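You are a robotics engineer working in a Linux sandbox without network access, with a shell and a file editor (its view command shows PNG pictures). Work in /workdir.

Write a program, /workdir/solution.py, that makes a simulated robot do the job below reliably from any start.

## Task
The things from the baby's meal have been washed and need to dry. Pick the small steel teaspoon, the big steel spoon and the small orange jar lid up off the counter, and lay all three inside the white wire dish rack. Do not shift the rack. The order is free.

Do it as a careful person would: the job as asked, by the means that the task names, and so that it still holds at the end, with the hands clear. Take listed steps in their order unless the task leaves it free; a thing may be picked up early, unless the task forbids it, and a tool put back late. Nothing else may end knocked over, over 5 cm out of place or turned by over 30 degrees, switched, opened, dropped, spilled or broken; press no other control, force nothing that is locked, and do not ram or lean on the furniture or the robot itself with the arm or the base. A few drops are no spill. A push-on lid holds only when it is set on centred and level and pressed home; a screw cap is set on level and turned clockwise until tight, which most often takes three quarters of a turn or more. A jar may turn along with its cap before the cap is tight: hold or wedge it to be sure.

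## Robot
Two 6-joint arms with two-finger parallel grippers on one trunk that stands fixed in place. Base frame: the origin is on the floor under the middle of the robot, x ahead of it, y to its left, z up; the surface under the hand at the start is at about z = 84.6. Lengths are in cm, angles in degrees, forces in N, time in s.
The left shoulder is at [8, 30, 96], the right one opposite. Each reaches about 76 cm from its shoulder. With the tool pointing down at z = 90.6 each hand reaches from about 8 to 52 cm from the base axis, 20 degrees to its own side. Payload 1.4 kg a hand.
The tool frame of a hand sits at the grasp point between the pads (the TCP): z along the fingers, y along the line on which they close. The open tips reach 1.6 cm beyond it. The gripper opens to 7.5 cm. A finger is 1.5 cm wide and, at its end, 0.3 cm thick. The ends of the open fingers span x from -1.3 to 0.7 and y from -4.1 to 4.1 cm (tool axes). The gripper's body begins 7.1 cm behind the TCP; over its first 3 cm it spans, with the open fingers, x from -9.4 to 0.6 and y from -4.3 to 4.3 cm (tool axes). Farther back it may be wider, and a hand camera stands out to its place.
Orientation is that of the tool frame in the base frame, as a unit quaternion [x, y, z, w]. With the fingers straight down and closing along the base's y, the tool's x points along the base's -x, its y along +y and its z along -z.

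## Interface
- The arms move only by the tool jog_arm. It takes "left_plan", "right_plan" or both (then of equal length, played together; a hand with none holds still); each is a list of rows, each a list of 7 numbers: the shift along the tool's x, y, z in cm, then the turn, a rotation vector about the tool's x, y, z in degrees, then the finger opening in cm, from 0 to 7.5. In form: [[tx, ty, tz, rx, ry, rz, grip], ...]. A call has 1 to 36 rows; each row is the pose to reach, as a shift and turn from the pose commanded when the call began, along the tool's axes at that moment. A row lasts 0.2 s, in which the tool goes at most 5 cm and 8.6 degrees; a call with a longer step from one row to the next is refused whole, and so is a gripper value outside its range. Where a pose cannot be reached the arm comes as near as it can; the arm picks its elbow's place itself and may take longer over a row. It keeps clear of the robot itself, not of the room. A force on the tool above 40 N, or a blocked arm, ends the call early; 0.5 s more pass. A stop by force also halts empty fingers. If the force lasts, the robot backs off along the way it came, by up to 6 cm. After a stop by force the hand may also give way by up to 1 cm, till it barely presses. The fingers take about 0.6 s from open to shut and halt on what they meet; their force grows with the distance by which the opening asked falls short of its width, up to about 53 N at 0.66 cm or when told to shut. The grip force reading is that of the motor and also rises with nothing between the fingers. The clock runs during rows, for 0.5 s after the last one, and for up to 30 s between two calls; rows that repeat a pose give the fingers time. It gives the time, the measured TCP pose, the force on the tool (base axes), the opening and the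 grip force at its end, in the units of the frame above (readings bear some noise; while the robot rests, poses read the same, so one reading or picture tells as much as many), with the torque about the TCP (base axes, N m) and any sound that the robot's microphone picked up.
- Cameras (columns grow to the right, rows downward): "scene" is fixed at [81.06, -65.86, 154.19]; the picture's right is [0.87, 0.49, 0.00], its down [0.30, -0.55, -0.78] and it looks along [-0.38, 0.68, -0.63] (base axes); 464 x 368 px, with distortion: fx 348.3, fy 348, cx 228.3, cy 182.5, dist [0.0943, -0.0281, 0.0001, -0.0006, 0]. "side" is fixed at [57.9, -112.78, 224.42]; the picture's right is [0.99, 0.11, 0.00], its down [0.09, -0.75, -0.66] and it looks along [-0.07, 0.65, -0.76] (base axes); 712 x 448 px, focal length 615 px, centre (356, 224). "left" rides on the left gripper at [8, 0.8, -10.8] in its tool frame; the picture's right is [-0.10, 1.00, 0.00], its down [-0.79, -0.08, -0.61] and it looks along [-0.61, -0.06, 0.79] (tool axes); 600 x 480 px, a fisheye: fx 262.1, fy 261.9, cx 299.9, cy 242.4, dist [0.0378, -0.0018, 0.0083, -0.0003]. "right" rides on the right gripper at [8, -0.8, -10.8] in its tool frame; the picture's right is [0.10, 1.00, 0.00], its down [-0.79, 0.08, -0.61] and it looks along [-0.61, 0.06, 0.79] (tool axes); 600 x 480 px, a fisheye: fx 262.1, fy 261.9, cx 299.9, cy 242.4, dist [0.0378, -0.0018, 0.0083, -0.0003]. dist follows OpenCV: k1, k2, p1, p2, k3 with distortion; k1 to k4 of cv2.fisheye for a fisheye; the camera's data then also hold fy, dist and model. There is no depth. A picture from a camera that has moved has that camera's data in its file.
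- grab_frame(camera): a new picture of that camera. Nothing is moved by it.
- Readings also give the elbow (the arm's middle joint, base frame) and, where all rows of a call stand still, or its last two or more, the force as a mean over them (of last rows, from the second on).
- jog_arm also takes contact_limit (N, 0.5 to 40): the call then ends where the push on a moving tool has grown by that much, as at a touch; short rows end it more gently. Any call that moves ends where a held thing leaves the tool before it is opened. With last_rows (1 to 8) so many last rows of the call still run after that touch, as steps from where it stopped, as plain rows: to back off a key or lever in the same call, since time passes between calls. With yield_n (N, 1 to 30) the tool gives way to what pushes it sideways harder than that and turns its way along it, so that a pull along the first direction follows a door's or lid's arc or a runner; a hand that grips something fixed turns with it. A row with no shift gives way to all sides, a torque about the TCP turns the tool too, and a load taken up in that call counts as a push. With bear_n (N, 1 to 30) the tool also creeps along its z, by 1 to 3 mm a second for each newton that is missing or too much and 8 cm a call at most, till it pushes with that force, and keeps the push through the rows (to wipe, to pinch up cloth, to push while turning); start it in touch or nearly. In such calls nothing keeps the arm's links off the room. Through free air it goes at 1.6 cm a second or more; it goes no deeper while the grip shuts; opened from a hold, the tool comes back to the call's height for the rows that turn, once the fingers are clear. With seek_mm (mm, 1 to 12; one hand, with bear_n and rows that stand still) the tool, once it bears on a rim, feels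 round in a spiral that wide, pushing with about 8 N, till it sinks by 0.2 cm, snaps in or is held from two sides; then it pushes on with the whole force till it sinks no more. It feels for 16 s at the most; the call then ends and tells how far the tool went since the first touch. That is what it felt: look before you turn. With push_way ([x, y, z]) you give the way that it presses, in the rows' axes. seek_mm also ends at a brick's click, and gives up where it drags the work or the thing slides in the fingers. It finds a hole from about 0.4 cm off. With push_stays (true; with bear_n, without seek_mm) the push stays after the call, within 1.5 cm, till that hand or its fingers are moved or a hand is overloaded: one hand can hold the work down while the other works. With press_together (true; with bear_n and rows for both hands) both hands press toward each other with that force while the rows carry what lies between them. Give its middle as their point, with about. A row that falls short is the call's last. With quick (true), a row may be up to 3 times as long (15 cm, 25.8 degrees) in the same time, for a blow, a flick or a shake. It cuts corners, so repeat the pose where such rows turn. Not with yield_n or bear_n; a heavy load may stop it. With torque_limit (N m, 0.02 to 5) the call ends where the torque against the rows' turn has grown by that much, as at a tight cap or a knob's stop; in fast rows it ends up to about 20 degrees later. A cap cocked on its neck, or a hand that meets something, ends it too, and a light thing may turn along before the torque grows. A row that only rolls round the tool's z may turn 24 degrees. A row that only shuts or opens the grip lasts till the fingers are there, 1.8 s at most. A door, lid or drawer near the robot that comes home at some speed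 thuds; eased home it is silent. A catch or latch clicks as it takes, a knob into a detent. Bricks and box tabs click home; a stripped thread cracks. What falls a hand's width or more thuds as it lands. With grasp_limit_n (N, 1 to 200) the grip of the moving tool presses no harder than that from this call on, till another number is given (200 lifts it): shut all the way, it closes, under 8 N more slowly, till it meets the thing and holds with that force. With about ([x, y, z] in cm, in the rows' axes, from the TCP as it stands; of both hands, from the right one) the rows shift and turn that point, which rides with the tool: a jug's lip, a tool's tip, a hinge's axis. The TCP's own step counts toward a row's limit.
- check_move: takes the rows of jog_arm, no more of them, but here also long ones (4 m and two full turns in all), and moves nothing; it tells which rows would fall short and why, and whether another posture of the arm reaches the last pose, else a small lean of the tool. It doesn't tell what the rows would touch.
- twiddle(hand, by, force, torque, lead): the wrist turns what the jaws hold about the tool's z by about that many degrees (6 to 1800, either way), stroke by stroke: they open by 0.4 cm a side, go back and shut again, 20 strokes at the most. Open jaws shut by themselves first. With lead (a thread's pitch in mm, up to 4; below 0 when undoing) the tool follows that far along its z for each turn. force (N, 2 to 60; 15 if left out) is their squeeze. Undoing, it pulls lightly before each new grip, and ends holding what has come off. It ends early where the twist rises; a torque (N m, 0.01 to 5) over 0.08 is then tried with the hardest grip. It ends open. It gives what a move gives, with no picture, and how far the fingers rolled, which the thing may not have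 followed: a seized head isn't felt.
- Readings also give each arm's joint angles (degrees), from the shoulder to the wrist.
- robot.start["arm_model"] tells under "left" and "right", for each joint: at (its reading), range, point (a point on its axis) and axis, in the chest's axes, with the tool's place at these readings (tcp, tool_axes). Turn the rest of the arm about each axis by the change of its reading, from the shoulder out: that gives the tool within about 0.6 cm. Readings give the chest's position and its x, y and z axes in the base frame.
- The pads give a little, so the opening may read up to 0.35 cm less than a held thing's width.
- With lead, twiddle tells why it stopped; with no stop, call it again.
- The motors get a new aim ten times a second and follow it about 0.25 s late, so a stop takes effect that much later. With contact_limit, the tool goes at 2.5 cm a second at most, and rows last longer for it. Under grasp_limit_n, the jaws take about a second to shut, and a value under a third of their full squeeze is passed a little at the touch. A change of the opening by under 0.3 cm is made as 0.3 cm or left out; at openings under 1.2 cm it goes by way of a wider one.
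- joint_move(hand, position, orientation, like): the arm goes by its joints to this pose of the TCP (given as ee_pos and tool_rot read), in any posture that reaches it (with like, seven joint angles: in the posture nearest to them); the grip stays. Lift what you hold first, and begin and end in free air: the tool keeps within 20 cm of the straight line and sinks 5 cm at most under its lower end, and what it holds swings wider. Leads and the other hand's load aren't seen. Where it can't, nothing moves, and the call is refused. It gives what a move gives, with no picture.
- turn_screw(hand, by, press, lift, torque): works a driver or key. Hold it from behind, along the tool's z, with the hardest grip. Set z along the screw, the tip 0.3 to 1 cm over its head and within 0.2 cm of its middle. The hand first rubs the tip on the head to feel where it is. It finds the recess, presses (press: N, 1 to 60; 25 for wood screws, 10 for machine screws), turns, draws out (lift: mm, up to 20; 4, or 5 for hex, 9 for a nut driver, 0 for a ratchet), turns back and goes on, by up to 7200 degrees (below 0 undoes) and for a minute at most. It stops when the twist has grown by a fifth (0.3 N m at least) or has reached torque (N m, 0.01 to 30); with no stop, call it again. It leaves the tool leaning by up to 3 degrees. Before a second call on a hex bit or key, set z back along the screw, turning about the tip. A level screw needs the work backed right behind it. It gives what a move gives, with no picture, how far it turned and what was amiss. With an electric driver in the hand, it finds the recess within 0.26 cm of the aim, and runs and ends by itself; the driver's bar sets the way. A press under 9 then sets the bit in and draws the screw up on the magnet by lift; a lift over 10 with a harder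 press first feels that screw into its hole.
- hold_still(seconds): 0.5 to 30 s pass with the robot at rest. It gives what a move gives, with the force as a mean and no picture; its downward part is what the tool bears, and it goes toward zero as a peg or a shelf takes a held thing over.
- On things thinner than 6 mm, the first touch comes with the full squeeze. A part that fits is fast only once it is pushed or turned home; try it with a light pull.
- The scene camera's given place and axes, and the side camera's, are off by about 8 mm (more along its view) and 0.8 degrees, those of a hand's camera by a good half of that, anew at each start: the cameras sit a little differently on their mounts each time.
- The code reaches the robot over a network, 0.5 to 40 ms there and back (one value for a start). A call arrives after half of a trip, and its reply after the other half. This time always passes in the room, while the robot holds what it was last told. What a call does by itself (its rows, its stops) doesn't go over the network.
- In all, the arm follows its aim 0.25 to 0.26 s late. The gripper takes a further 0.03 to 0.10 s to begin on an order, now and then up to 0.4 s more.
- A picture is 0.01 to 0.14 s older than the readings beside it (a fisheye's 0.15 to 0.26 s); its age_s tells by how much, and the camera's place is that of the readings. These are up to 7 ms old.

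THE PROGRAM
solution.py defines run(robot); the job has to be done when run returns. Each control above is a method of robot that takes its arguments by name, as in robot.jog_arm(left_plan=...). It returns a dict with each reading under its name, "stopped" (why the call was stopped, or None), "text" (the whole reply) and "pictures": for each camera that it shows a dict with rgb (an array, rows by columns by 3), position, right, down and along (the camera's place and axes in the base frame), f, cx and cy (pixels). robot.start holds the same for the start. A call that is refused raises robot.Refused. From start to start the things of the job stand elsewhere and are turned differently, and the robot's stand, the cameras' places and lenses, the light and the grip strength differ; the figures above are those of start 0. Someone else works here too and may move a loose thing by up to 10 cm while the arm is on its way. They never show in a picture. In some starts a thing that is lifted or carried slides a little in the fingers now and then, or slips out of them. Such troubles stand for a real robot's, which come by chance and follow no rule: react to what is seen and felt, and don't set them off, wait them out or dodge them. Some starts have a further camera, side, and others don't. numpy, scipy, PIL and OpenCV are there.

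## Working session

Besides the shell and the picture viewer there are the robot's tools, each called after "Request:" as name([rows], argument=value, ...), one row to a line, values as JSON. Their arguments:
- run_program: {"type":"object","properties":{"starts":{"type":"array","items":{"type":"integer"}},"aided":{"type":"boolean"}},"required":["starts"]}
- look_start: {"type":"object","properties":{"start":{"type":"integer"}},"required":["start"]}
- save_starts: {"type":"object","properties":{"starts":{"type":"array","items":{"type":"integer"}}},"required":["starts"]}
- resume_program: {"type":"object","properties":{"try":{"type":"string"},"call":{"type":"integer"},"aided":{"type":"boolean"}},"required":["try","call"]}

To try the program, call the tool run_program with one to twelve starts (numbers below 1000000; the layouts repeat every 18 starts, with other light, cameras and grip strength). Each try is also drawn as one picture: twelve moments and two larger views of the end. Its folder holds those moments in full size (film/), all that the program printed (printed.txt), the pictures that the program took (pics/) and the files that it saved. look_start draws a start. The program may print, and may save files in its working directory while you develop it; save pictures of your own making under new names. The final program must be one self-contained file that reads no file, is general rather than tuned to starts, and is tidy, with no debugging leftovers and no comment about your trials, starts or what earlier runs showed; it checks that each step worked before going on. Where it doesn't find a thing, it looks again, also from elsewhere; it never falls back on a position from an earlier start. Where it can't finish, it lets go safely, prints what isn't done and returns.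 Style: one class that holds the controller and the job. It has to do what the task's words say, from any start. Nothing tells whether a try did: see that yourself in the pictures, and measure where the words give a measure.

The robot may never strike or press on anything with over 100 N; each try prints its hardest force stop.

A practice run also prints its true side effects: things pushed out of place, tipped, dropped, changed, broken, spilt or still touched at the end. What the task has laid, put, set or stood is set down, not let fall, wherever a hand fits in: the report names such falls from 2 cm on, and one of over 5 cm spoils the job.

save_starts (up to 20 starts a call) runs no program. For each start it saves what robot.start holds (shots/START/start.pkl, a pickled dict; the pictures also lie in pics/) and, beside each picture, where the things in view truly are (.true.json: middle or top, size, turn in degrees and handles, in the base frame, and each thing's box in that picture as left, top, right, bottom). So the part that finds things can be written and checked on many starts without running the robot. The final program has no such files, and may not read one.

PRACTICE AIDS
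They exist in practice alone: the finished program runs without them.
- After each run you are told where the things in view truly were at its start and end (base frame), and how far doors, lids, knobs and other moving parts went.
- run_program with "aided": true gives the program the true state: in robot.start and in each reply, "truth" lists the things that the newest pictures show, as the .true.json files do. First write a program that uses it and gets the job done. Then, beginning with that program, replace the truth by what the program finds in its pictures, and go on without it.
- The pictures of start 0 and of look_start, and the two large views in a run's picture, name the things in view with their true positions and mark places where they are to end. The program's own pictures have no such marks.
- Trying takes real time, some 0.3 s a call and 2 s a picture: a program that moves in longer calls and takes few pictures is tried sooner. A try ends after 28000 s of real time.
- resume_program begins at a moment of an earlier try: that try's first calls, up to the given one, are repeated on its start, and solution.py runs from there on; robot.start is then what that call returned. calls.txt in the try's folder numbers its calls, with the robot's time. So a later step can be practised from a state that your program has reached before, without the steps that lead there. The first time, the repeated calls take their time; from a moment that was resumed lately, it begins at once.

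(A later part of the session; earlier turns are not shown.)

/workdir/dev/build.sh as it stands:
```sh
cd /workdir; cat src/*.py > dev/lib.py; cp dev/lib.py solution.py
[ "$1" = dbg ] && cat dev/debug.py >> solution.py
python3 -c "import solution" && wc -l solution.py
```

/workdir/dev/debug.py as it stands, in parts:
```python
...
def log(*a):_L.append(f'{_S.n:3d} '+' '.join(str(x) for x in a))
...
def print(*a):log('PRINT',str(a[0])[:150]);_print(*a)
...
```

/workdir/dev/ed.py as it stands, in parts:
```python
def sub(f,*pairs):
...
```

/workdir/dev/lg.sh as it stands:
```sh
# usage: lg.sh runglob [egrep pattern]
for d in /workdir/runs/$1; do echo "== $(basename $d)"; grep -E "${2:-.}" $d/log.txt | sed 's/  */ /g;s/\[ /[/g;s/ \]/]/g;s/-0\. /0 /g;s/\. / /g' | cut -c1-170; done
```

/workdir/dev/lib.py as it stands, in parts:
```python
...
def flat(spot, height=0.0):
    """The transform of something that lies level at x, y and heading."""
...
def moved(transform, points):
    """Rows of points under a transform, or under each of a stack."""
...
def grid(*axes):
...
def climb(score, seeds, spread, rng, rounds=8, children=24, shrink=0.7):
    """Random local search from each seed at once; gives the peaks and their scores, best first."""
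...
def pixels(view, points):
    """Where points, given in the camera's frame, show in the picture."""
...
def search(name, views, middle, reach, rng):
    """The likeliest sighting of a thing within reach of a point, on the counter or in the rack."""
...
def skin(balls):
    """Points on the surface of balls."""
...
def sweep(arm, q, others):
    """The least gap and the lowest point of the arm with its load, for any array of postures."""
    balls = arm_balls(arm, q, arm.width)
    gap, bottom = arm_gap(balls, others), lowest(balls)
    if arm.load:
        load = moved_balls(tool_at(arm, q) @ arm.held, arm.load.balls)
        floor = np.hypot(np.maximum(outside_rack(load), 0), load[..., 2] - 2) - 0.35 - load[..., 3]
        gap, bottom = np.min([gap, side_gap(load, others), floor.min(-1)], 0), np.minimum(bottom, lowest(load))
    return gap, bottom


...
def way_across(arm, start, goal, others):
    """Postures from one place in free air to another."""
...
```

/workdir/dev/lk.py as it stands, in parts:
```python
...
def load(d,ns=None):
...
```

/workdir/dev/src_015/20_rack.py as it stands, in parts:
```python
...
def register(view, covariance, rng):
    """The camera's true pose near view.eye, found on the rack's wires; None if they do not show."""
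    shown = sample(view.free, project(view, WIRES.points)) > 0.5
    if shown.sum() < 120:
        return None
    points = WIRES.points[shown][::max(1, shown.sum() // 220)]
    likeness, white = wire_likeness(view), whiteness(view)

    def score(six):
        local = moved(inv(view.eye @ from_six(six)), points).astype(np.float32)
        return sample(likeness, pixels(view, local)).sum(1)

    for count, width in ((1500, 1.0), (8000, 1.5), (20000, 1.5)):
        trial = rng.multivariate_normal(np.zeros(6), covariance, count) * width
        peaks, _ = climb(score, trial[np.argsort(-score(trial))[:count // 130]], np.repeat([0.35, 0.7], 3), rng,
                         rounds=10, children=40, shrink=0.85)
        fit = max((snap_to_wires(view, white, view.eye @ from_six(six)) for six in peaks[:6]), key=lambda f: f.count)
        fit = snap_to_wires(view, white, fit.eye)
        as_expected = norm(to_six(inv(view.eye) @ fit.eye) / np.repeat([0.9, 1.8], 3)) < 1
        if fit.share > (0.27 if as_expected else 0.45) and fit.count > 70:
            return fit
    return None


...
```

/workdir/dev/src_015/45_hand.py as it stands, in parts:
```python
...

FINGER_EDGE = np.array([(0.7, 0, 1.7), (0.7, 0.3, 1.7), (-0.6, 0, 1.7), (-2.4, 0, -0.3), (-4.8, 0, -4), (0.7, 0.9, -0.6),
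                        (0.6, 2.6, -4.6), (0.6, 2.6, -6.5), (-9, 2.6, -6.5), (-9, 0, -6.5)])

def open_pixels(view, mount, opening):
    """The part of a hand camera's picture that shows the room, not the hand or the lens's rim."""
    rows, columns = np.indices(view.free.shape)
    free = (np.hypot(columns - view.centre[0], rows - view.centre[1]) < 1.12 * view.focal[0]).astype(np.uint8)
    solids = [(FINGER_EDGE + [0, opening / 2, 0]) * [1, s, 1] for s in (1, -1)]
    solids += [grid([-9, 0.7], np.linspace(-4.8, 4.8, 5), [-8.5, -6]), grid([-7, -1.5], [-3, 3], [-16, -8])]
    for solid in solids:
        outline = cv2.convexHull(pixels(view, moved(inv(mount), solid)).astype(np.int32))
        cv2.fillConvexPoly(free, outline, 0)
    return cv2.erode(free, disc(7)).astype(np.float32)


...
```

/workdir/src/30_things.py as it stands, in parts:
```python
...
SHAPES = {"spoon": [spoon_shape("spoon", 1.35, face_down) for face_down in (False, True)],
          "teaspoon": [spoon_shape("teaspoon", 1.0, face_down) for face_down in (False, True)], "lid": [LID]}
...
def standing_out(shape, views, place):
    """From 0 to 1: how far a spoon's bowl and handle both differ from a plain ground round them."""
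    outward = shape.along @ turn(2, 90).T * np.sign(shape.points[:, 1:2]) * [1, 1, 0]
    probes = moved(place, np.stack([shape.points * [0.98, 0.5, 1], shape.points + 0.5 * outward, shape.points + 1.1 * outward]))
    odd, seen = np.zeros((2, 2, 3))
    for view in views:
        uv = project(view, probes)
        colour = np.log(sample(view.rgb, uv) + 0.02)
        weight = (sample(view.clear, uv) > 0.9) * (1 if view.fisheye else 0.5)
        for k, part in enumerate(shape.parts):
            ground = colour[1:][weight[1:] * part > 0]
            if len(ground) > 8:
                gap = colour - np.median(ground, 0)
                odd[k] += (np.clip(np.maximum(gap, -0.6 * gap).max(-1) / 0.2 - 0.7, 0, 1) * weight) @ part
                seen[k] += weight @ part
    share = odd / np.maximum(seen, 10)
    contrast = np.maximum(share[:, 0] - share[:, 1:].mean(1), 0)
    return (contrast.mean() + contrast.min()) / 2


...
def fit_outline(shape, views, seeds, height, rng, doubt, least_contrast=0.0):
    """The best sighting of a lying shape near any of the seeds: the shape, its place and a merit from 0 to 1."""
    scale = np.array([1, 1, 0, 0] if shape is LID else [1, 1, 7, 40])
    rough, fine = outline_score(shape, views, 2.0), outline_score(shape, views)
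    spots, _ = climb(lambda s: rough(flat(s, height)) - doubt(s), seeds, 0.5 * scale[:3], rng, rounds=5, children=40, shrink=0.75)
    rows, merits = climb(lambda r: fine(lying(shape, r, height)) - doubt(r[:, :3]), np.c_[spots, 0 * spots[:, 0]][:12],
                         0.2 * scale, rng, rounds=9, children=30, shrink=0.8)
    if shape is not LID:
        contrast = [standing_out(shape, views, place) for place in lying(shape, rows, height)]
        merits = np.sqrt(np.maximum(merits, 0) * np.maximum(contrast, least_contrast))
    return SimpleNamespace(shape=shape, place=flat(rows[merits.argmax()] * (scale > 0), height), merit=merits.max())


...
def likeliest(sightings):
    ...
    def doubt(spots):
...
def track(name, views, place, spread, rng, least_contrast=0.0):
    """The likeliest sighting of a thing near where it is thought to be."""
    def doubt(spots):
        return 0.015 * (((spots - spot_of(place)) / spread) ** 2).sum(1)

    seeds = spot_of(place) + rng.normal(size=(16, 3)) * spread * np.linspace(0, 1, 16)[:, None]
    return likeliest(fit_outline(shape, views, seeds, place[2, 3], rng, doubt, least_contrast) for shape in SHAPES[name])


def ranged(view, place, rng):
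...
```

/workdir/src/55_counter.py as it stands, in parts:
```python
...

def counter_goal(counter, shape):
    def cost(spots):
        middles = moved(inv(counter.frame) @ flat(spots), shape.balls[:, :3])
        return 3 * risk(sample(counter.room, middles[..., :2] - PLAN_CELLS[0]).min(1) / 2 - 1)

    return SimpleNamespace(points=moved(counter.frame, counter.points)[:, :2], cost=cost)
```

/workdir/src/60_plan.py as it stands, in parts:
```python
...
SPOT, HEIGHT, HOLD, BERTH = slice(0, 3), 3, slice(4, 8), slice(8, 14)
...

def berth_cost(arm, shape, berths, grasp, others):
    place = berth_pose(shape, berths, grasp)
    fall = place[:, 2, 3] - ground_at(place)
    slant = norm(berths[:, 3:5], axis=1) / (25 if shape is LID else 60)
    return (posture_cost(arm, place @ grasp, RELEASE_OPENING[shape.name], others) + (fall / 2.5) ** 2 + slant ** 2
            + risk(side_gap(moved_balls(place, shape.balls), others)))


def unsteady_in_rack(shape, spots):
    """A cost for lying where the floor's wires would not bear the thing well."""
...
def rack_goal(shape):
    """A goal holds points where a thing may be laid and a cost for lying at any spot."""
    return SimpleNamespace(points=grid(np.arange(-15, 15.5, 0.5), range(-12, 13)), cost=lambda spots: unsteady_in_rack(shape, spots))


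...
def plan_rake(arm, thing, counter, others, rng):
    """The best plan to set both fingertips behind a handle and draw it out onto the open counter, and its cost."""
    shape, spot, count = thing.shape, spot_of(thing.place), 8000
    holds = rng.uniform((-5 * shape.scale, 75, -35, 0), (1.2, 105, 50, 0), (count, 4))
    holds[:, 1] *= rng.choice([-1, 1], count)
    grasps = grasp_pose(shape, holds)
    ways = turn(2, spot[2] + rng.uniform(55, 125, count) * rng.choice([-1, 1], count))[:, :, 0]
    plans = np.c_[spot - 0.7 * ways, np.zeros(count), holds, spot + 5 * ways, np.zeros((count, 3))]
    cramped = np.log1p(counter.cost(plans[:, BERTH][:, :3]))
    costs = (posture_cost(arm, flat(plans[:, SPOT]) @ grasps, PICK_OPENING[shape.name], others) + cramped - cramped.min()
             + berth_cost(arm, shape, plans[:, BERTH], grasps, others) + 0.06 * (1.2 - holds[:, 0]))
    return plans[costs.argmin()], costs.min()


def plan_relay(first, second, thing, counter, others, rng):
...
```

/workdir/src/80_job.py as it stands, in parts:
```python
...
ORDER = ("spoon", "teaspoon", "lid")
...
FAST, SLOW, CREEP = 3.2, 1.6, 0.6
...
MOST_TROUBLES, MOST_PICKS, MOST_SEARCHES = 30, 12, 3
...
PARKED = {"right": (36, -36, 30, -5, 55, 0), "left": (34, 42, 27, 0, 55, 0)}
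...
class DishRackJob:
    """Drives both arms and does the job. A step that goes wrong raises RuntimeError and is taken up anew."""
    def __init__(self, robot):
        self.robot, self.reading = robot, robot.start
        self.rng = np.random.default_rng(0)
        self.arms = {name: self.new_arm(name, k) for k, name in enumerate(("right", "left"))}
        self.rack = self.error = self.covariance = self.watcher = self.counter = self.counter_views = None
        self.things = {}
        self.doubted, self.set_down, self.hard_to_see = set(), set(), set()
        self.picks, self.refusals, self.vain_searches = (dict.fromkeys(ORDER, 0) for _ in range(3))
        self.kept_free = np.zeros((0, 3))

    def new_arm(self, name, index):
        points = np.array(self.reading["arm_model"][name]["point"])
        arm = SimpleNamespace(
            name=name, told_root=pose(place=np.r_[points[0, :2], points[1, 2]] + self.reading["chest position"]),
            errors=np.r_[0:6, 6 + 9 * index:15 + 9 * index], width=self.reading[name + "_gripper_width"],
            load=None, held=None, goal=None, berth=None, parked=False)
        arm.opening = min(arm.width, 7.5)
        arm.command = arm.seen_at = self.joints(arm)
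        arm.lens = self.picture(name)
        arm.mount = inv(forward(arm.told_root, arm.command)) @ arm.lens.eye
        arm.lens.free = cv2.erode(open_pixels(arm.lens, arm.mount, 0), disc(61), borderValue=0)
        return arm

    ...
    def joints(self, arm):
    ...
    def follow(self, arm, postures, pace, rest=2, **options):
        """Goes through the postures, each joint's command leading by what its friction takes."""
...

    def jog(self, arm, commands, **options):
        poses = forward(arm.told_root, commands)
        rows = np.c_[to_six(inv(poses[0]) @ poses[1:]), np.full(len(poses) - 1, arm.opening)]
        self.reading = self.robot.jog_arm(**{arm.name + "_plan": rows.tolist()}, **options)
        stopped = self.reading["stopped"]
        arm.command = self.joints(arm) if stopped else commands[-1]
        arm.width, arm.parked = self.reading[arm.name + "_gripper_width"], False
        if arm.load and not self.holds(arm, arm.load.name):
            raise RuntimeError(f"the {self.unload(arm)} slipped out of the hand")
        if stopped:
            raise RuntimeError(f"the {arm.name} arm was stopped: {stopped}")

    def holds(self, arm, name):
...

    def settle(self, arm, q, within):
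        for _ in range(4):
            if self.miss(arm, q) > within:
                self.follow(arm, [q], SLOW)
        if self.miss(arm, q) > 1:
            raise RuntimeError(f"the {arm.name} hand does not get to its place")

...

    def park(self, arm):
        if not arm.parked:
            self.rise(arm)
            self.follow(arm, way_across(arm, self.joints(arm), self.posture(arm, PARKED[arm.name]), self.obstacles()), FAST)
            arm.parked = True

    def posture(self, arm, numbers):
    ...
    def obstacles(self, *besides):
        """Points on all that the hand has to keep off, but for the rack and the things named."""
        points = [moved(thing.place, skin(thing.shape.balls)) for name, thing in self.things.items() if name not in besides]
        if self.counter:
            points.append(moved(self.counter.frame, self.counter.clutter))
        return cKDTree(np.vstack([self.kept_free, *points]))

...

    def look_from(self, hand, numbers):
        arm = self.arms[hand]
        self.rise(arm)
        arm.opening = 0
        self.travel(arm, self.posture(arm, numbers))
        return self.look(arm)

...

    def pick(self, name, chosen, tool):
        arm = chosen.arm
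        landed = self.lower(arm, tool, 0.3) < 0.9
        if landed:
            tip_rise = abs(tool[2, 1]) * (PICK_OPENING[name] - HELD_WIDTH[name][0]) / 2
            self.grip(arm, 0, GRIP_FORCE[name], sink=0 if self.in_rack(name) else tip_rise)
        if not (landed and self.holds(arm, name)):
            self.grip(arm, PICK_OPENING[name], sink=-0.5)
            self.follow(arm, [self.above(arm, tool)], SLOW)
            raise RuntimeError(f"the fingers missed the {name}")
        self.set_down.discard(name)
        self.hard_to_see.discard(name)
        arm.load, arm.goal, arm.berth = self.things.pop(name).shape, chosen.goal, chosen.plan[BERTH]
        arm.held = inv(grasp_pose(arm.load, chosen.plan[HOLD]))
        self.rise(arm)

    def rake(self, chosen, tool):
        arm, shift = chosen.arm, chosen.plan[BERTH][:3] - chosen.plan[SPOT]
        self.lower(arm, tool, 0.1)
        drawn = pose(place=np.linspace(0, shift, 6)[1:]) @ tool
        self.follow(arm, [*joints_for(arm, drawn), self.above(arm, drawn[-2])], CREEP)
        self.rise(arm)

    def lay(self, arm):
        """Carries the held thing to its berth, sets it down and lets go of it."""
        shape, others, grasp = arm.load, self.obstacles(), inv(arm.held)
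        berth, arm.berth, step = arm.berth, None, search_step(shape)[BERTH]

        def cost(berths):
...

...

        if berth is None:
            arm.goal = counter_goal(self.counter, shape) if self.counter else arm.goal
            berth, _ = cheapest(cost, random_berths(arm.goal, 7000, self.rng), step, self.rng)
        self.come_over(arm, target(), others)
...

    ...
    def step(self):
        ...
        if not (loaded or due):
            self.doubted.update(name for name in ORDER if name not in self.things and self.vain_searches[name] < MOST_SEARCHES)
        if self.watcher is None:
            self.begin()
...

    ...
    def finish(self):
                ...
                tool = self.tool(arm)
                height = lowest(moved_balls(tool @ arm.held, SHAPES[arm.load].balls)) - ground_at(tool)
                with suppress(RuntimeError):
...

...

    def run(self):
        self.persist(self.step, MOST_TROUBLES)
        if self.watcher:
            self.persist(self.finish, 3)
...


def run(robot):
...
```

```bash
cd /workdir && sh dev/lg.sh '024_start139' 'PLAN|PRINT|search|track|lower|grip|settle|look' | cut -c1-110 | sed -n '4,30p'; sh dev/lg.sh '024_start12[2346]' 'PLAN|PRINT' | cut -c1-70
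```

```text
 14 search spoon 2 [43.4 -7.3 0 158.5] 0.80
 14 search teaspoon 2 [25.5 -8.3 0 -87.] 0.65
 14 search lid 2 [21.6 4.7 0 0.] 0.87
 14 PLAN lid 0.83 right [21.6 4.7 173.7 0 0 0 49.6 1.5 -2 -7.2 179.4 0.1 -0.5 -0.8]
 14 PLAN spoon 0.98 right [43.4 -7.3 158.5 0 -0.6 0 -24.7 -2.5 3.7 -9.5 19 6.3 1.9 0.]
 18 look r 0.51/78 at [43.8 -7.3 20.2] d [0.3 -0.6 2.2] w 3.0
 20 look r - at [43.3 -7 3.8] d [0 0 0.] w 3.0
 20 track spoon 1 [43 -7.1 0 162.1] 0.35
 20 search spoon 1 [45.2 -7.5 0 -34.5] 0.26
 21 settle 1 [0.1 -0.1 -0.1] was [0.3 -0.2 -0.2]
 22 lower 1 [0 0.3 1.8] lead 3.3 F [-3.5, 0.2, 8.7] gap 3.0
 23 grip (3.0,) -0.5 2.99 0.1
 24 PRINT the fingers missed the spoon
 27 look r 0.51/373 at [30.8 -14.6 18.4] d [-0.5 0.7 -2.] w 0.0
 29 look r 0.58/497 at [45.5 -9.8 17.] d [-0.9 0.2 0.1] w 0.0
 29 search spoon 2 [43.5 -7.3 0 158.3] 0.73
 29 track spoon 2 [43.5 -7.3 0 158.2] 0.72
 29 PLAN spoon 0.99 right [43.5 -7.3 158.2 0 0.1 0 -20.1 -2.7 3.6 -9.7 17.8 6.2 1.8 -0.2]
 32 look r - at [42.8 -6.8 17.] d [0 0 0.] w 3.0
 34 look r 0.53/356 at [34.8 -12.6 18.2] d [0.5 0.3 0.3] w 0.0
 37 look r - at [42.8 -7 3.4] d [0 0 0.] w 3.0
 37 track spoon 1 [44 -7.8 0 158.7] 0.38
 37 search spoon 1 [41.6 -5.7 0 148.8] 0.28 DOWN
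 39 settle 2 [0.1 0 0.1] was [-0.7 0.3 -0.6]
 41 lower 2 [0 0.1 0.1] lead 1.4 F [-4.4, -0.6, 4.3] gap 2.4
 42 grip (0, 28) 0.1 0.64 49.8
 46 look r 0.49/309 at [4.4 -9.8 17.3] d [0.1 -0.4 -0.4] w 0.64 held [3.7 -9.7 16.4] 19.0 true None
== 024_start122
 13 PLAN lid 0.67 right [21.5 4.8 179.6 0 0 0 49.1 1.8 -2 -7.3 179.7 2
 13 PLAN spoon 0.96 right [40.2 -4.2 28.4 0 -0.1 0 -14.1 1.3 4.9 -8.3 
 38 PLAN teaspoon 1.15 right [20.5 -6.2 0.2 0 1.2 180 48.7 -1.4 36.3 -
 43 PRINT the teaspoon does not show where it was
 48 PLAN teaspoon 1.26 right [20.5 -6.1 -0.3 0 1.2 180 48.6 -1.3 33.1 
 71 PLAN teaspoon 0.75 left [32.3 -0.1 -121.7 0 1.2 180 43.9 3.6 7.6 -
 80 PRINT the teaspoon does not show where it was
 86 PLAN teaspoon 0.74 left [32.3 -0.1 -121.8 0 1.2 180 44.2 1.7 7.6 -
119 PLAN lid 0.94 right [21.5 4.8 179.6 0 0 0 48.9 -2.5 -5 -6.7 168.5 
== 024_start123
 13 PLAN lid 1.41 right [21.5 4.7 168.8 0 0 0 51.3 -4.6 -2 -6.8 174.2 
 13 PLAN spoon 1.04 right [38.9 -3 -149.4 0 1.2 180 32.2 0.1 1.2 -2.5 
 44 PLAN teaspoon 0.79 left [23.3 -8.6 95.2 0 0.8 0 40.2 9.1 8.9 -7.3 
 50 PRINT the teaspoon does not show where it was
 56 PLAN teaspoon 0.54 left [28.2 -4.5 89.3 0 0.5 0 40.6 -3.7 8.8 -7.7
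 81 PLAN lid 1.69 right [21.5 4.7 170.2 0 0 0 51.1 -4.6 -2 -6.5 164.2 
== 024_start124
 13 PLAN lid 0.77 right [21.6 4.7 177.4 0 0 0 49.2 0 -2 -7.2 177.1 -1.
 13 PLAN spoon 1.02 right [44.5 -3.4 6.5 0 -2.4 180 31.5 -0.3 4.9 -4.8
 18 PRINT the spoon does not show where it was
 23 PLAN spoon 0.98 right [39.5 5.4 -20.3 0 1.5 180 36 -12.3 0.8 -3 35
 46 PLAN teaspoon 0.54 left [26.6 -8.2 -114.4 0 0 180 30.9 1.6 8.9 -8.
 70 PLAN lid 0.86 right [21.6 4.7 179.6 0 0 0 49.1 -3.2 -2 -7.2 183.1 
== 024_start126
 13 PLAN lid 0.88 right [21.5 4.7 174.9 0 0 0 49.6 1.1 -2 -6.7 176.8 0
 13 PLAN spoon 0.91 right [41.6 -0.9 -10 0 1.5 0 -23.6 -1.2 2.1 -9.3 2
 43 PLAN teaspoon 1.31 right [20.5 -6.1 -0.4 0 1.2 180 48.6 0.4 34.7 -
 66 PLAN teaspoon 0.86 left [34.4 -2.6 -138.6 0 1.1 180 46.7 4.3 8.3 -
 75 PRINT the teaspoon does not show where it was
 81 PLAN teaspoon 0.86 left [34.3 -2.6 -138.4 0 1.1 180 47.2 3.5 8.6 -
112 PLAN lid 1.11 right [21.5 4.7 179.9 0 0 0 49.2 -3.4 -2 -6.1 166.8 
```

```bash
cd /workdir && python3 - <<'E'
import glob,re
for d in sorted(glob.glob('runs/02[34]*')+glob.glob('runs/015*')):
    L=[l for l in open(d+'/log.txt') if ' look ' in l]
    for i,l in enumerate(L):
        m=re.search(r'look (\w) (\S+)/(\d+) at \[(.*?)\] d \[(.*?)\]',l)
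        if m and int(m[3])<150:
            nx=next((re.search(r'/(\d+) at .* d \[(.*?)\]',k) for k in L[i+1:] if f'look {m[1]} 0' in k),None)
            print(d[-3:],l[:3],m[1],m[2],m[3],'d',' '.join(m[5].split()),'| next',nx and (nx[1],' '.join(nx[2].split())))
E
```

```text
100  46 l 0.55 105 d -0.6 0.2 -1. | next ('104', '-0. 0.2 -0.2')
100  48 l 0.42 104 d -0. 0.2 -0.2 | next ('189', '0.1 0.1 0.6')
100  57 l 0.59 141 d -0.1 0.1 -0. | next ('436', '0.3 -0.5 0.')
103 125 r 0.57 137 d -0.1 -0.2 0. | next ('408', '0.1 0.4 0.2')
103 174 r 0.50 88 d 0.3 -0. 0.3 | next ('453', '-0.1 0.3 -0.1')
103 271 r 0.46 75 d 0.3 -0.2 -0.3 | next ('259', '-0. 0. 0.')
106  47 l 0.52 127 d -0.2 0.1 -0.1 | next ('251', '0.9 0.1 0.5')
106  58 l 0.39 141 d 0.1 0.1 0. | next ('381', '-0.6 -0.1 0.2')
106  81 r 0.45 74 d -0.5 0.3 0. | next ('521', '0.2 0.4 0.3')
106 111 l 0.48 84 d -0.2 0.1 -0.1 | next ('464', '0.5 -0.4 0.2')
108  45 r 0.53 133 d -0.3 0.1 -0.3 | next ('94', '-0. -0.2 0.2')
108  47 r 0.27 94 d -0. -0.2 0.2 | next ('408', '0.1 0.3 0.4')
108  60 l 0.58 108 d -0.8 0. -1. | next ('79', '-0.1 0. 0.4')
108  62 l 0.37 79 d -0.1 0. 0.4 | next ('84', '0.3 -0. -0.4')
108  76 l 0.60 84 d 0.3 -0. -0.4 | next ('72', '-0.2 -0. 0.1')
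108  78 l 0.36 72 d -0.2 -0. 0.1 | next ('234', '-0.1 0.3 0.6')
t98  51 r 0.36 136 d 0. 0. 0. | next ('388', '0.1 -0.1 0.3')
t98  76 r 0.30 139 d -0.2 -0.3 0.3 | next ('383', '-0.4 -0.2 0.5')
t99  44 l 0.49 135 d -0. -0.1 -0.2 | next ('221', '-0.1 0.3 0.4')
t99  53 l 0.51 119 d -0.2 0.1 -0. | next ('406', '0.5 -0.7 0.')
109  42 r 0.27 141 d 0.3 0.4 -0.2 | next ('414', '-0.2 -0.3 0.5')
109 141 l 0.44 135 d -0.1 0.3 0.2 | next ('369', '-0.4 -0.3 0.')
110  18 r 0.34 122 d 0.2 0.1 0.1 | next ('337', '-0.1 0.2 0.2')
110  31 r 0.34 112 d 0.1 0.3 0. | next ('372', '0.1 0.1 0.3')
110  68 l 0.46 146 d -0.3 0.2 0.1 | next ('437', '0.7 -0.1 0.2')
110  97 l 0.35 133 d 0. 0.1 0. | next ('387', '-0.6 -0.1 0.2')
110 152 l 0.46 125 d -0.2 0.2 0.2 | next ('398', '0.7 0.2 0.2')
112  18 r 0.41 114 d 0.3 0.3 0. | next ('391', '-0.1 -0.3 0.')
112  31 r 0.47 138 d -0.2 0.2 -0.2 | next ('423', '-0. -0.4 0.')
112  96 r 0.29 143 d 0.1 0.2 -0. | next ('380', '-0. 0.1 0.5')
112 138 l 0.30 114 d -0.3 0.1 0.1 | next ('109', '0.1 -0. 0.')
112 141 l 0.27 109 d 0.1 -0. 0. | next ('188', '0.8 0.2 0.4')
112 150 l 0.38 98 d 0. 0. 0. | next ('369', '-0.6 0.1 0.1')
113 118 l 0.48 147 d 0.1 -0. -0. | next ('420', '-0.5 0.2 0.3')
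114  35 l 0.45 145 d -0.1 0.2 0. | next ('408', '0.2 -0.4 0.2')
114  58 l 0.38 138 d 0. 0. 0.1 | next ('356', '-0.6 -0. 0.1')
115  18 r 0.38 144 d 0.2 0.2 0.3 | next ('100', '-0. -0.4 -0.1')
115  25 r 0.78 100 d -0. -0.4 -0.1 | next ('387', '-0.1 0.3 0.3')
115 136 l 0.31 100 d 0.1 0.1 0.3 | next ('239', '0.6 -0.2 -0.1')
115 145 l 0.39 149 d 0. 0.1 0.2 | next ('400', '-0.4 0. 0.1')
116  83 r 0.29 119 d -0. 0.1 0.1 | next ('364', '-0.7 -0.1 0.3')
117  51 l 0.62 124 d -0.1 -0. -0.2 | next ('106', '0.2 -0. 0.1')
117  53 l 0.46 106 d 0.2 -0. 0.1 | next ('215', '-0.3 0.3 0.1')
117  62 l 0.55 144 d -0.1 0.1 0.1 | next ('429', '0.3 -0.4 0.')
118  45 l 0.69 128 d -0.5 0.5 -0.1 | next ('107', '0. 0.2 0.1')
118  47 l 0.46 107 d 0. 0.2 0.1 | next ('181', '-0. 0.1 0.6')
118  55 l 0.56 130 d -0.1 0. 0. | next ('424', '0.2 -0.2 0.')
119  51 l 0.56 99 d -0.4 0.8 -0.6 | next ('104', '-0. 0. 0.')
119  53 l 0.58 104 d -0. 0. 0. | next ('207', '-0.1 0.3 0.3')
119  64 l 0.63 146 d -0.1 0.2 0.1 | next ('462', '0.6 -0.5 -0.1')
120  70 l 0.60 118 d 0.1 -0. -0.1 | next ('206', '0.1 0.2 0.1')
121  48 l 0.27 147 d 0.1 -0.3 0.2 | next ('233', '-0.2 0.2 0.1')
121  81 r 0.33 134 d 0.1 0.1 0.1 | next ('359', '-0.7 -0.2 0.5')
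122  16 r 0.71 91 d -0.3 -0.1 0.2 | next ('330', '0.1 0.4 -0.3')
122 136 r 0.34 149 d 0. 0.1 0. | next ('347', '-0.6 -0.1 0.4')
123  62 l 0.34 128 d 0. 0. 0.2 | next ('229', '-0.2 0.5 0.3')
124  52 l 0.59 129 d -0.1 0. -0.2 | next ('216', '0.1 -0.1 0.6')
125  53 l 0.58 149 d -0.1 0.1 0. | next ('120', '0. 0. -0.1')
125  55 l 0.35 120 d 0. 0. -0.1 | next ('440', '0.4 0.2 0.4')
125 157 r 0.29 116 d 0.1 0.2 0.1 | next ('402', '-0.1 -0.2 -0.1')
139  18 r 0.51 78 d 0.3 -0.6 2.2 | next ('373', '-0.5 0.7 -2.')
139  81 l 0.33 100 d -0. 0.4 0. | next ('219', '-0.3 -0.1 0.4')
139  91 l 0.41 145 d -0. 0. 0.1 | next ('434', '0.4 0.2 0.2')
139 116 r 0.30 139 d -0.1 -0.1 0. | next ('431', '-0.3 0.2 0.5')
140  16 r 0.66 104 d -0.3 0.1 0.1 | next ('350', '0.3 0.1 -0.4')
140  44 r 0.30 136 d 0.4 0.3 -0.1 | next ('436', '-0.3 -0.1 0.5')
140  58 r 0.58 88 d -0. 0.2 0.1 | next ('340', '-0. -0.2 -0.2')
140  93 r 0.29 113 d -0. 0.2 0. | next ('366', '-0.6 -0.3 0.4')
141  60 l 0.56 143 d -0.2 0.2 0.1 | next ('413', '0.5 -0.3 0.1')
143  46 r 0.48 142 d -0.1 -0.2 0.1 | next ('280', '0.1 0.3 0.1')
143  97 l 0.54 76 d 0.1 0.4 -0.8 | next ('232', '-0.3 -0.5 0.3')
```

```bash
cd /workdir && cp -r src dev/src_024 && cat dev/ed.py && cat > dev/lint.py <<'E'
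import ast,re,collections
s=open('dev/lib.py').read();t=ast.parse(s)
w=collections.Counter(re.findall(r'[A-Za-z_]\w*',s))
names=set()
for n in ast.walk(t):
    if isinstance(n,ast.FunctionDef):
        names.add(n.name)
        st={m.id for m in ast.walk(n) if isinstance(m,ast.Name) and isinstance(m.ctx,ast.Store)}|{a.arg for a in n.args.args}
        ld={m.id for m in ast.walk(n) if isinstance(m,ast.Name) and isinstance(m.ctx,ast.Load)}
        if st-ld-{'_','self'}:print('unused in',n.name,st-ld-{'_','self'})
    if isinstance(n,ast.Name) and n.id.isupper():names.add(n.id)
    if isinstance(n,ast.keyword) and n.arg:pass
print('once',[n for n in names if w[n]<2])
top={n.name for n in t.body if isinstance(n,ast.FunctionDef)}
for n in ast.walk(t):
    if isinstance(n,ast.FunctionDef):
        st={m.id for m in ast.walk(n) if isinstance(m,ast.Name) and isinstance(m.ctx,ast.Store)}|{a.arg for a in n.args.args}
        if st&top:print('shadows',n.name,st&top)
print('nodoc',[n.name for n in ast.walk(t) if isinstance(n,ast.FunctionDef) and not ast.get_docstring(n) and n.end_lineno-n.lineno>4])
for i,l in enumerate(s.split('\n')):
    if len(l)>120:print(i+1,len(l),l.strip()[:70])
E
sh dev/build.sh && python3 dev/lint.py
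```

```text
def sub(f,*pairs):
    s=open(f).read()
    for a,b in zip(pairs[::2],pairs[1::2]):
        assert a in s,(f,a)
        s=s.replace(a,b)
    open(f,'w').write(s)
def between(f,a,b,new):
    s=open(f).read();i=s.index(a);j=s.index(b,i) if b else len(s);open(f,'w').write(s[:i]+new+s[j:])
1541 solution.py
once ['__init__']
shadows open_pixels {'outline'}
nodoc ['counter_goal', 'berth_cost', 'score', '__init__', 'new_arm', 'jog', 'settle', 'look_from', 'pick', 'rake', 'run']
432 128 probes = moved(place, np.stack([shape.points * [0.98, 0.5, 1], shape.p
459 130 spots, _ = climb(lambda s: rough(flat(s, height)) - doubt(s), seeds, 0
517 121 return likeliest(fit_outline(shape, views, seeds, place[2, 3], rng, do
590 121 FINGER_EDGE = np.array([(0.7, 0, 1.7), (0.7, 0.3, 1.7), (-0.6, 0, 1.7)
917 133 return SimpleNamespace(points=grid(np.arange(-15, 15.5, 0.5), range(-1
986 121 costs = (posture_cost(arm, flat(plans[:, SPOT]) @ grasps, PICK_OPENING
1159 124 self.follow(arm, way_across(arm, self.joints(arm), self.posture(arm, P
1169 124 points = [moved(thing.place, skin(thing.shape.balls)) for name, thing 
1466 127 self.doubted.update(name for name in ORDER if name not in self.things 
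```

```bash
cd /workdir && python3 - <<'E'
import sys;sys.path.insert(0,'dev')
from ed import *
sub('src/20_rack.py',
'''        if fit.share > (0.27 if as_expected else 0.45) and fit.count > 70:
''','''        least_share, least_count = (0.27, 70) if as_expected else (0.45, 100)
        if fit.share > least_share and fit.count > least_count:
''')
sub('src/30_things.py',
'''    probes = moved(place, np.stack([shape.points * [0.98, 0.5, 1], shape.points + 0.5 * outward, shape.points + 1.1 * outward]))
''','''    inside = shape.points * [0.98, 0.5, 1]
    probes = moved(place, np.stack([inside, shape.points + 0.5 * outward, shape.points + 1.1 * outward]))
''',
'''    spots, _ = climb(lambda s: rough(flat(s, height)) - doubt(s), seeds, 0.5 * scale[:3], rng, rounds=5, children=40, shrink=0.75)
''','''    spots, _ = climb(lambda s: rough(flat(s, height)) - doubt(s), seeds,
                     0.5 * scale[:3], rng, rounds=5, children=40, shrink=0.75)
''',
'''    return likeliest(fit_outline(shape, views, seeds, place[2, 3], rng, doubt, least_contrast) for shape in SHAPES[name])
''','''    return likeliest(fit_outline(shape, views, seeds, place[2, 3], rng, doubt, least_contrast)
                     for shape in SHAPES[name])
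''')
sub('src/45_hand.py',
'''(-4.8, 0, -4), (0.7, 0.9, -0.6),
                        (0.6''','''(-4.8, 0, -4),
                        (0.7, 0.9, -0.6), (0.6''',
'''        outline = cv2.convexHull(pixels(view, moved(inv(mount), solid)).astype(np.int32))
        cv2.fillConvexPoly(free, outline, 0)
''','''        cv2.fillConvexPoly(free, cv2.convexHull(pixels(view, moved(inv(mount), solid)).astype(np.int32)), 0)
''')
sub('src/55_counter.py','''def counter_goal(counter, shape):
''','''def counter_goal(counter, shape):
    """The open counter as a goal: points where a thing may be laid, and a cost for lying at any spot."""
''')
sub('src/60_plan.py',
'''    """A goal holds points where a thing may be laid and a cost for lying at any spot."""
    return SimpleNamespace(points=grid(np.arange(-15, 15.5, 0.5), range(-12, 13)), cost=lambda spots: unsteady_in_rack(shape, spots))
''','''    """The rack's floor as a goal."""
    return SimpleNamespace(points=grid(np.arange(-15, 15.5, 0.5), range(-12, 13)),
                           cost=lambda spots: unsteady_in_rack(shape, spots))
''',
'''def berth_cost(arm, shape, berths, grasp, others):
''','''def berth_cost(arm, shape, berths, grasp, others):
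    """The cost of letting go at each berth: the arm's risk, the thing's fall and slant, and its gap to others."""
''',
'''others) + cramped - cramped.min()
             + berth_cost(arm, shape, plans[:, BERTH], grasps, others) + 0.06 * (1.2 - holds[:, 0]))
''','''others)
             + berth_cost(arm, shape, plans[:, BERTH], grasps, others)
             + cramped - cramped.min() + 0.06 * (1.2 - holds[:, 0]))
''')
sub('src/80_job.py',
'''            self.follow(arm, way_across(arm, self.joints(arm), self.posture(arm, PARKED[arm.name]), self.obstacles()), FAST)
''','''            parked = self.posture(arm, PARKED[arm.name])
            self.follow(arm, way_across(arm, self.joints(arm), parked, self.obstacles()), FAST)
''',
'''        points = [moved(thing.place, skin(thing.shape.balls)) for name, thing in self.things.items() if name not in besides]
''','''        points = [moved(thing.place, skin(thing.shape.balls))
                  for name, thing in self.things.items() if name not in besides]
''',
'''            self.doubted.update(name for name in ORDER if name not in self.things and self.vain_searches[name] < MOST_SEARCHES)
''','''            self.doubted.update(name for name in ORDER
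                                if name not in self.things and self.vain_searches[name] < MOST_SEARCHES)
''',
'SHAPES[arm.load].balls','arm.load.balls',
'''            arm.goal = counter_goal(self.counter, shape) if self.counter else arm.goal
''','''            if self.counter and len(self.counter.points):
                arm.goal = counter_goal(self.counter, shape)
''',
'''        """Carries the held thing to its berth, sets it down and lets go of it."""
''','''        """Sets the held thing down at its berth; where that has gone wrong, on the open counter."""
''',
'''    def new_arm(self, name, index):
''','''    def new_arm(self, name, index):
        """What is kept about one arm: its model, its camera, its last command and its load."""
''',
'''    def jog(self, arm, commands, **options):
''','''    def jog(self, arm, commands, **options):
        """Sends joint commands as rows of the tool's pose; raises if the arm is stopped or loses its load."""
''',
'''    def settle(self, arm, q, within):
''','''    def settle(self, arm, q, within):
        """Repeats a move until the soft arm has got near enough to the posture."""
''',
'''    def look_from(self, hand, numbers):
''','''    def look_from(self, hand, numbers):
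        """A view from a hand pose in the base frame."""
''',
'''    def pick(self, name, chosen, tool):
''','''    def pick(self, name, chosen, tool):
        """Lowers the hand, shuts it, makes sure that it holds the thing and lifts it."""
''',
'''    def rake(self, chosen, tool):
''','''    def rake(self, chosen, tool):
        """Draws a handle along the counter with the fingertips."""
''',
'''    def run(self):
''','''    def run(self):
        """Does the job, takes the hands away and prints what is not done."""
''')
E
sh dev/build.sh && python3 dev/lint.py; grep -n "self.set_down\|self.hard_to_see\|self.doubted, " src/80_job.py | head -20; sed -n 1,40p runs/024_start121/calls.txt | cut -c1-60 | sed -n '18,26p'; grep -n "LAY\|grip" runs/024_start121/log.txt | head -3
```

```text
1559 solution.py
once ['__init__']
nodoc ['score', '__init__', 'park']
31:        self.doubted, self.set_down, self.hard_to_see = set(), set(), set()
280:                self.hard_to_see.discard(name)
304:        if seen.merit > TRACKED and apart(seen, near) < (3 if name in self.hard_to_see else 1.5):
307:        if name not in self.hard_to_see:
308:            self.hard_to_see.add(name)
407:        self.set_down.discard(name)
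408:        self.hard_to_see.discard(name)
443:        self.set_down.add(self.unload(arm))
456:        due = [name for name in ORDER if name in self.things and not (self.in_rack(name) and name in self.set_down)
18 39.0 s grab_frame
19 43.0 s jog_arm
20 47.5 s jog_arm
21 47.5 s grab_frame
22 49.3 s jog_arm
23 51.5 s jog_arm
24 54.8 s jog_arm
25 59.7 s jog_arm
26 66.5 s jog_arm
21: 24   grip (0, 28) 0.0 0.6 50.6
22: 25 LAY spoon
28: 35   grip (1.5,) 0.0 1.5 0.0
```

```bash
cd /workdir && python3 - <<'E'
import sys;sys.path.insert(0,'dev')
from ed import *
sub('src/80_job.py',
'''        self.things = {}
        self.doubted, self.set_down, self.hard_to_see = set(), set(), set()
        self.picks, self.refusals, self.vain_searches = (dict.fromkeys(ORDER, 0) for _ in range(3))
        self.kept_free = np.zeros((0, 3))
''','''        self.things = {}  # the last sighting of each lying thing
        self.doubted = set()  # things to be looked for before the next move
        self.set_down = set()  # things that were laid where they are, not let fall
        self.hard_to_see = set()  # things that did not show from just above
        self.kept_free = np.zeros((0, 3))  # points over the lid's seat in the rack
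        self.picks, self.refusals, self.vain_searches = (dict.fromkeys(ORDER, 0) for _ in range(3))
''',
'''    def park(self, arm):
''','''    def park(self, arm):
        """Takes a hand up and aside, out of the other's way."""
''')
E
sh dev/build.sh dbg && cat >> solution.py <<'E'
def _nolay(s,arm):raise RuntimeError('x')
DishRackJob.lay=_nolay
MOST_TROUBLES=2
E
python3 -c "import solution"
```

```text
1630 solution.py
```

Request:
run_program(starts=[121], aided=true)

```text
start 121: the program ran to its end; ended at 77 s after 29 calls; force stops 0; side effects: none; picture: runs/025_start121/film.png
truly, at the start (base frame, cm): teaspoon middle [46.4, -10.9, 85.3], turned -176.0 degrees; dish rack middle [54.2, 14.9, 90.9], turned -89.0 degrees; spoon middle [47.8, -28.9, 85.5], turned 70.0 degrees; lid middle [59.4, -6.5, 85.2], turned -89.0 degrees; onion end middle [57.3, 52.5, 86.4], turned -19.0 degrees; chopping board middle [62.9, 55.3, 85.2], turned -87.0 degrees; lemon peel middle [65.6, 52.7, 86.4], turned -64.0 degrees; baby bottle middle [72.8, -20.9, 89.2], turned -114.0 degrees; jar lid middle [70.7, -12.1, 85.3], turned -89.0 degrees; electric kettle middle [75.3, -43.9, 94.3], turned -130.0 degrees; kettle switch middle [70.2, -50.1, 103.5], turned to 0.0 degrees (shut 0.0, open 12.0); baby bottle hood middle [80.0, -25.2, 88.0], turned -69.0 degrees; teal teat ring middle [80.0, -25.2, 87.3], turned -69.0 degrees; kettle lid middle [77.0, -41.9, 103.1], turned to -0.0 degrees (shut 0.0, open 80.0); milk powder jar middle [73.8, -2.9, 89.3], turned -89.0 degrees; measuring scoop middle [75.9, -3.2, 88.7], turned -180.0 degrees
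truly, at the end (base frame, cm): teaspoon middle [46.4, -10.9, 85.3], turned -176.0 degrees; dish rack middle [54.2, 14.9, 90.9], turned -89.0 degrees; spoon middle [52.6, -30.5, 85.5], turned 72.0 degrees; lid middle [59.4, -6.5, 85.2], turned -89.0 degrees; onion end middle [57.3, 52.5, 86.4], turned -19.0 degrees; kettle switch middle [70.2, -50.1, 103.5], turned to 0.0 degrees (shut 0.0, open 12.0); chopping board middle [62.9, 55.3, 85.2], turned -87.0 degrees; lemon peel middle [65.6, 52.7, 86.4], turned -64.0 degrees; kettle lid middle [77.0, -41.9, 103.1], turned to -0.0 degrees (shut 0.0, open 80.0)
truly, parts that move: kettle switch turns from 0 (shut) to 12 (open) degrees: 0 at the start, 0 to 0 on the way, 0 at the end; kettle lid turns from 0 (shut) to 80 (open) degrees: -0 at the start, -0 to -0 on the way, -0 at the end
x
x
not done: the spoon is not in the rack
not done: the teaspoon is not in the rack
not done: the lid is not in the rack
```

```bash
cd /workdir && sh dev/build.sh && grep -n "open(\|pickle\|truth\|_S\.\|print(" solution.py; md5sum solution.py
```

```text
1562 solution.py
1549:                print(trouble)
1558:                print(f"not done: the {name} is not in the rack")
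17994562f1a1c64b76e6fefdb7505788  solution.py
```

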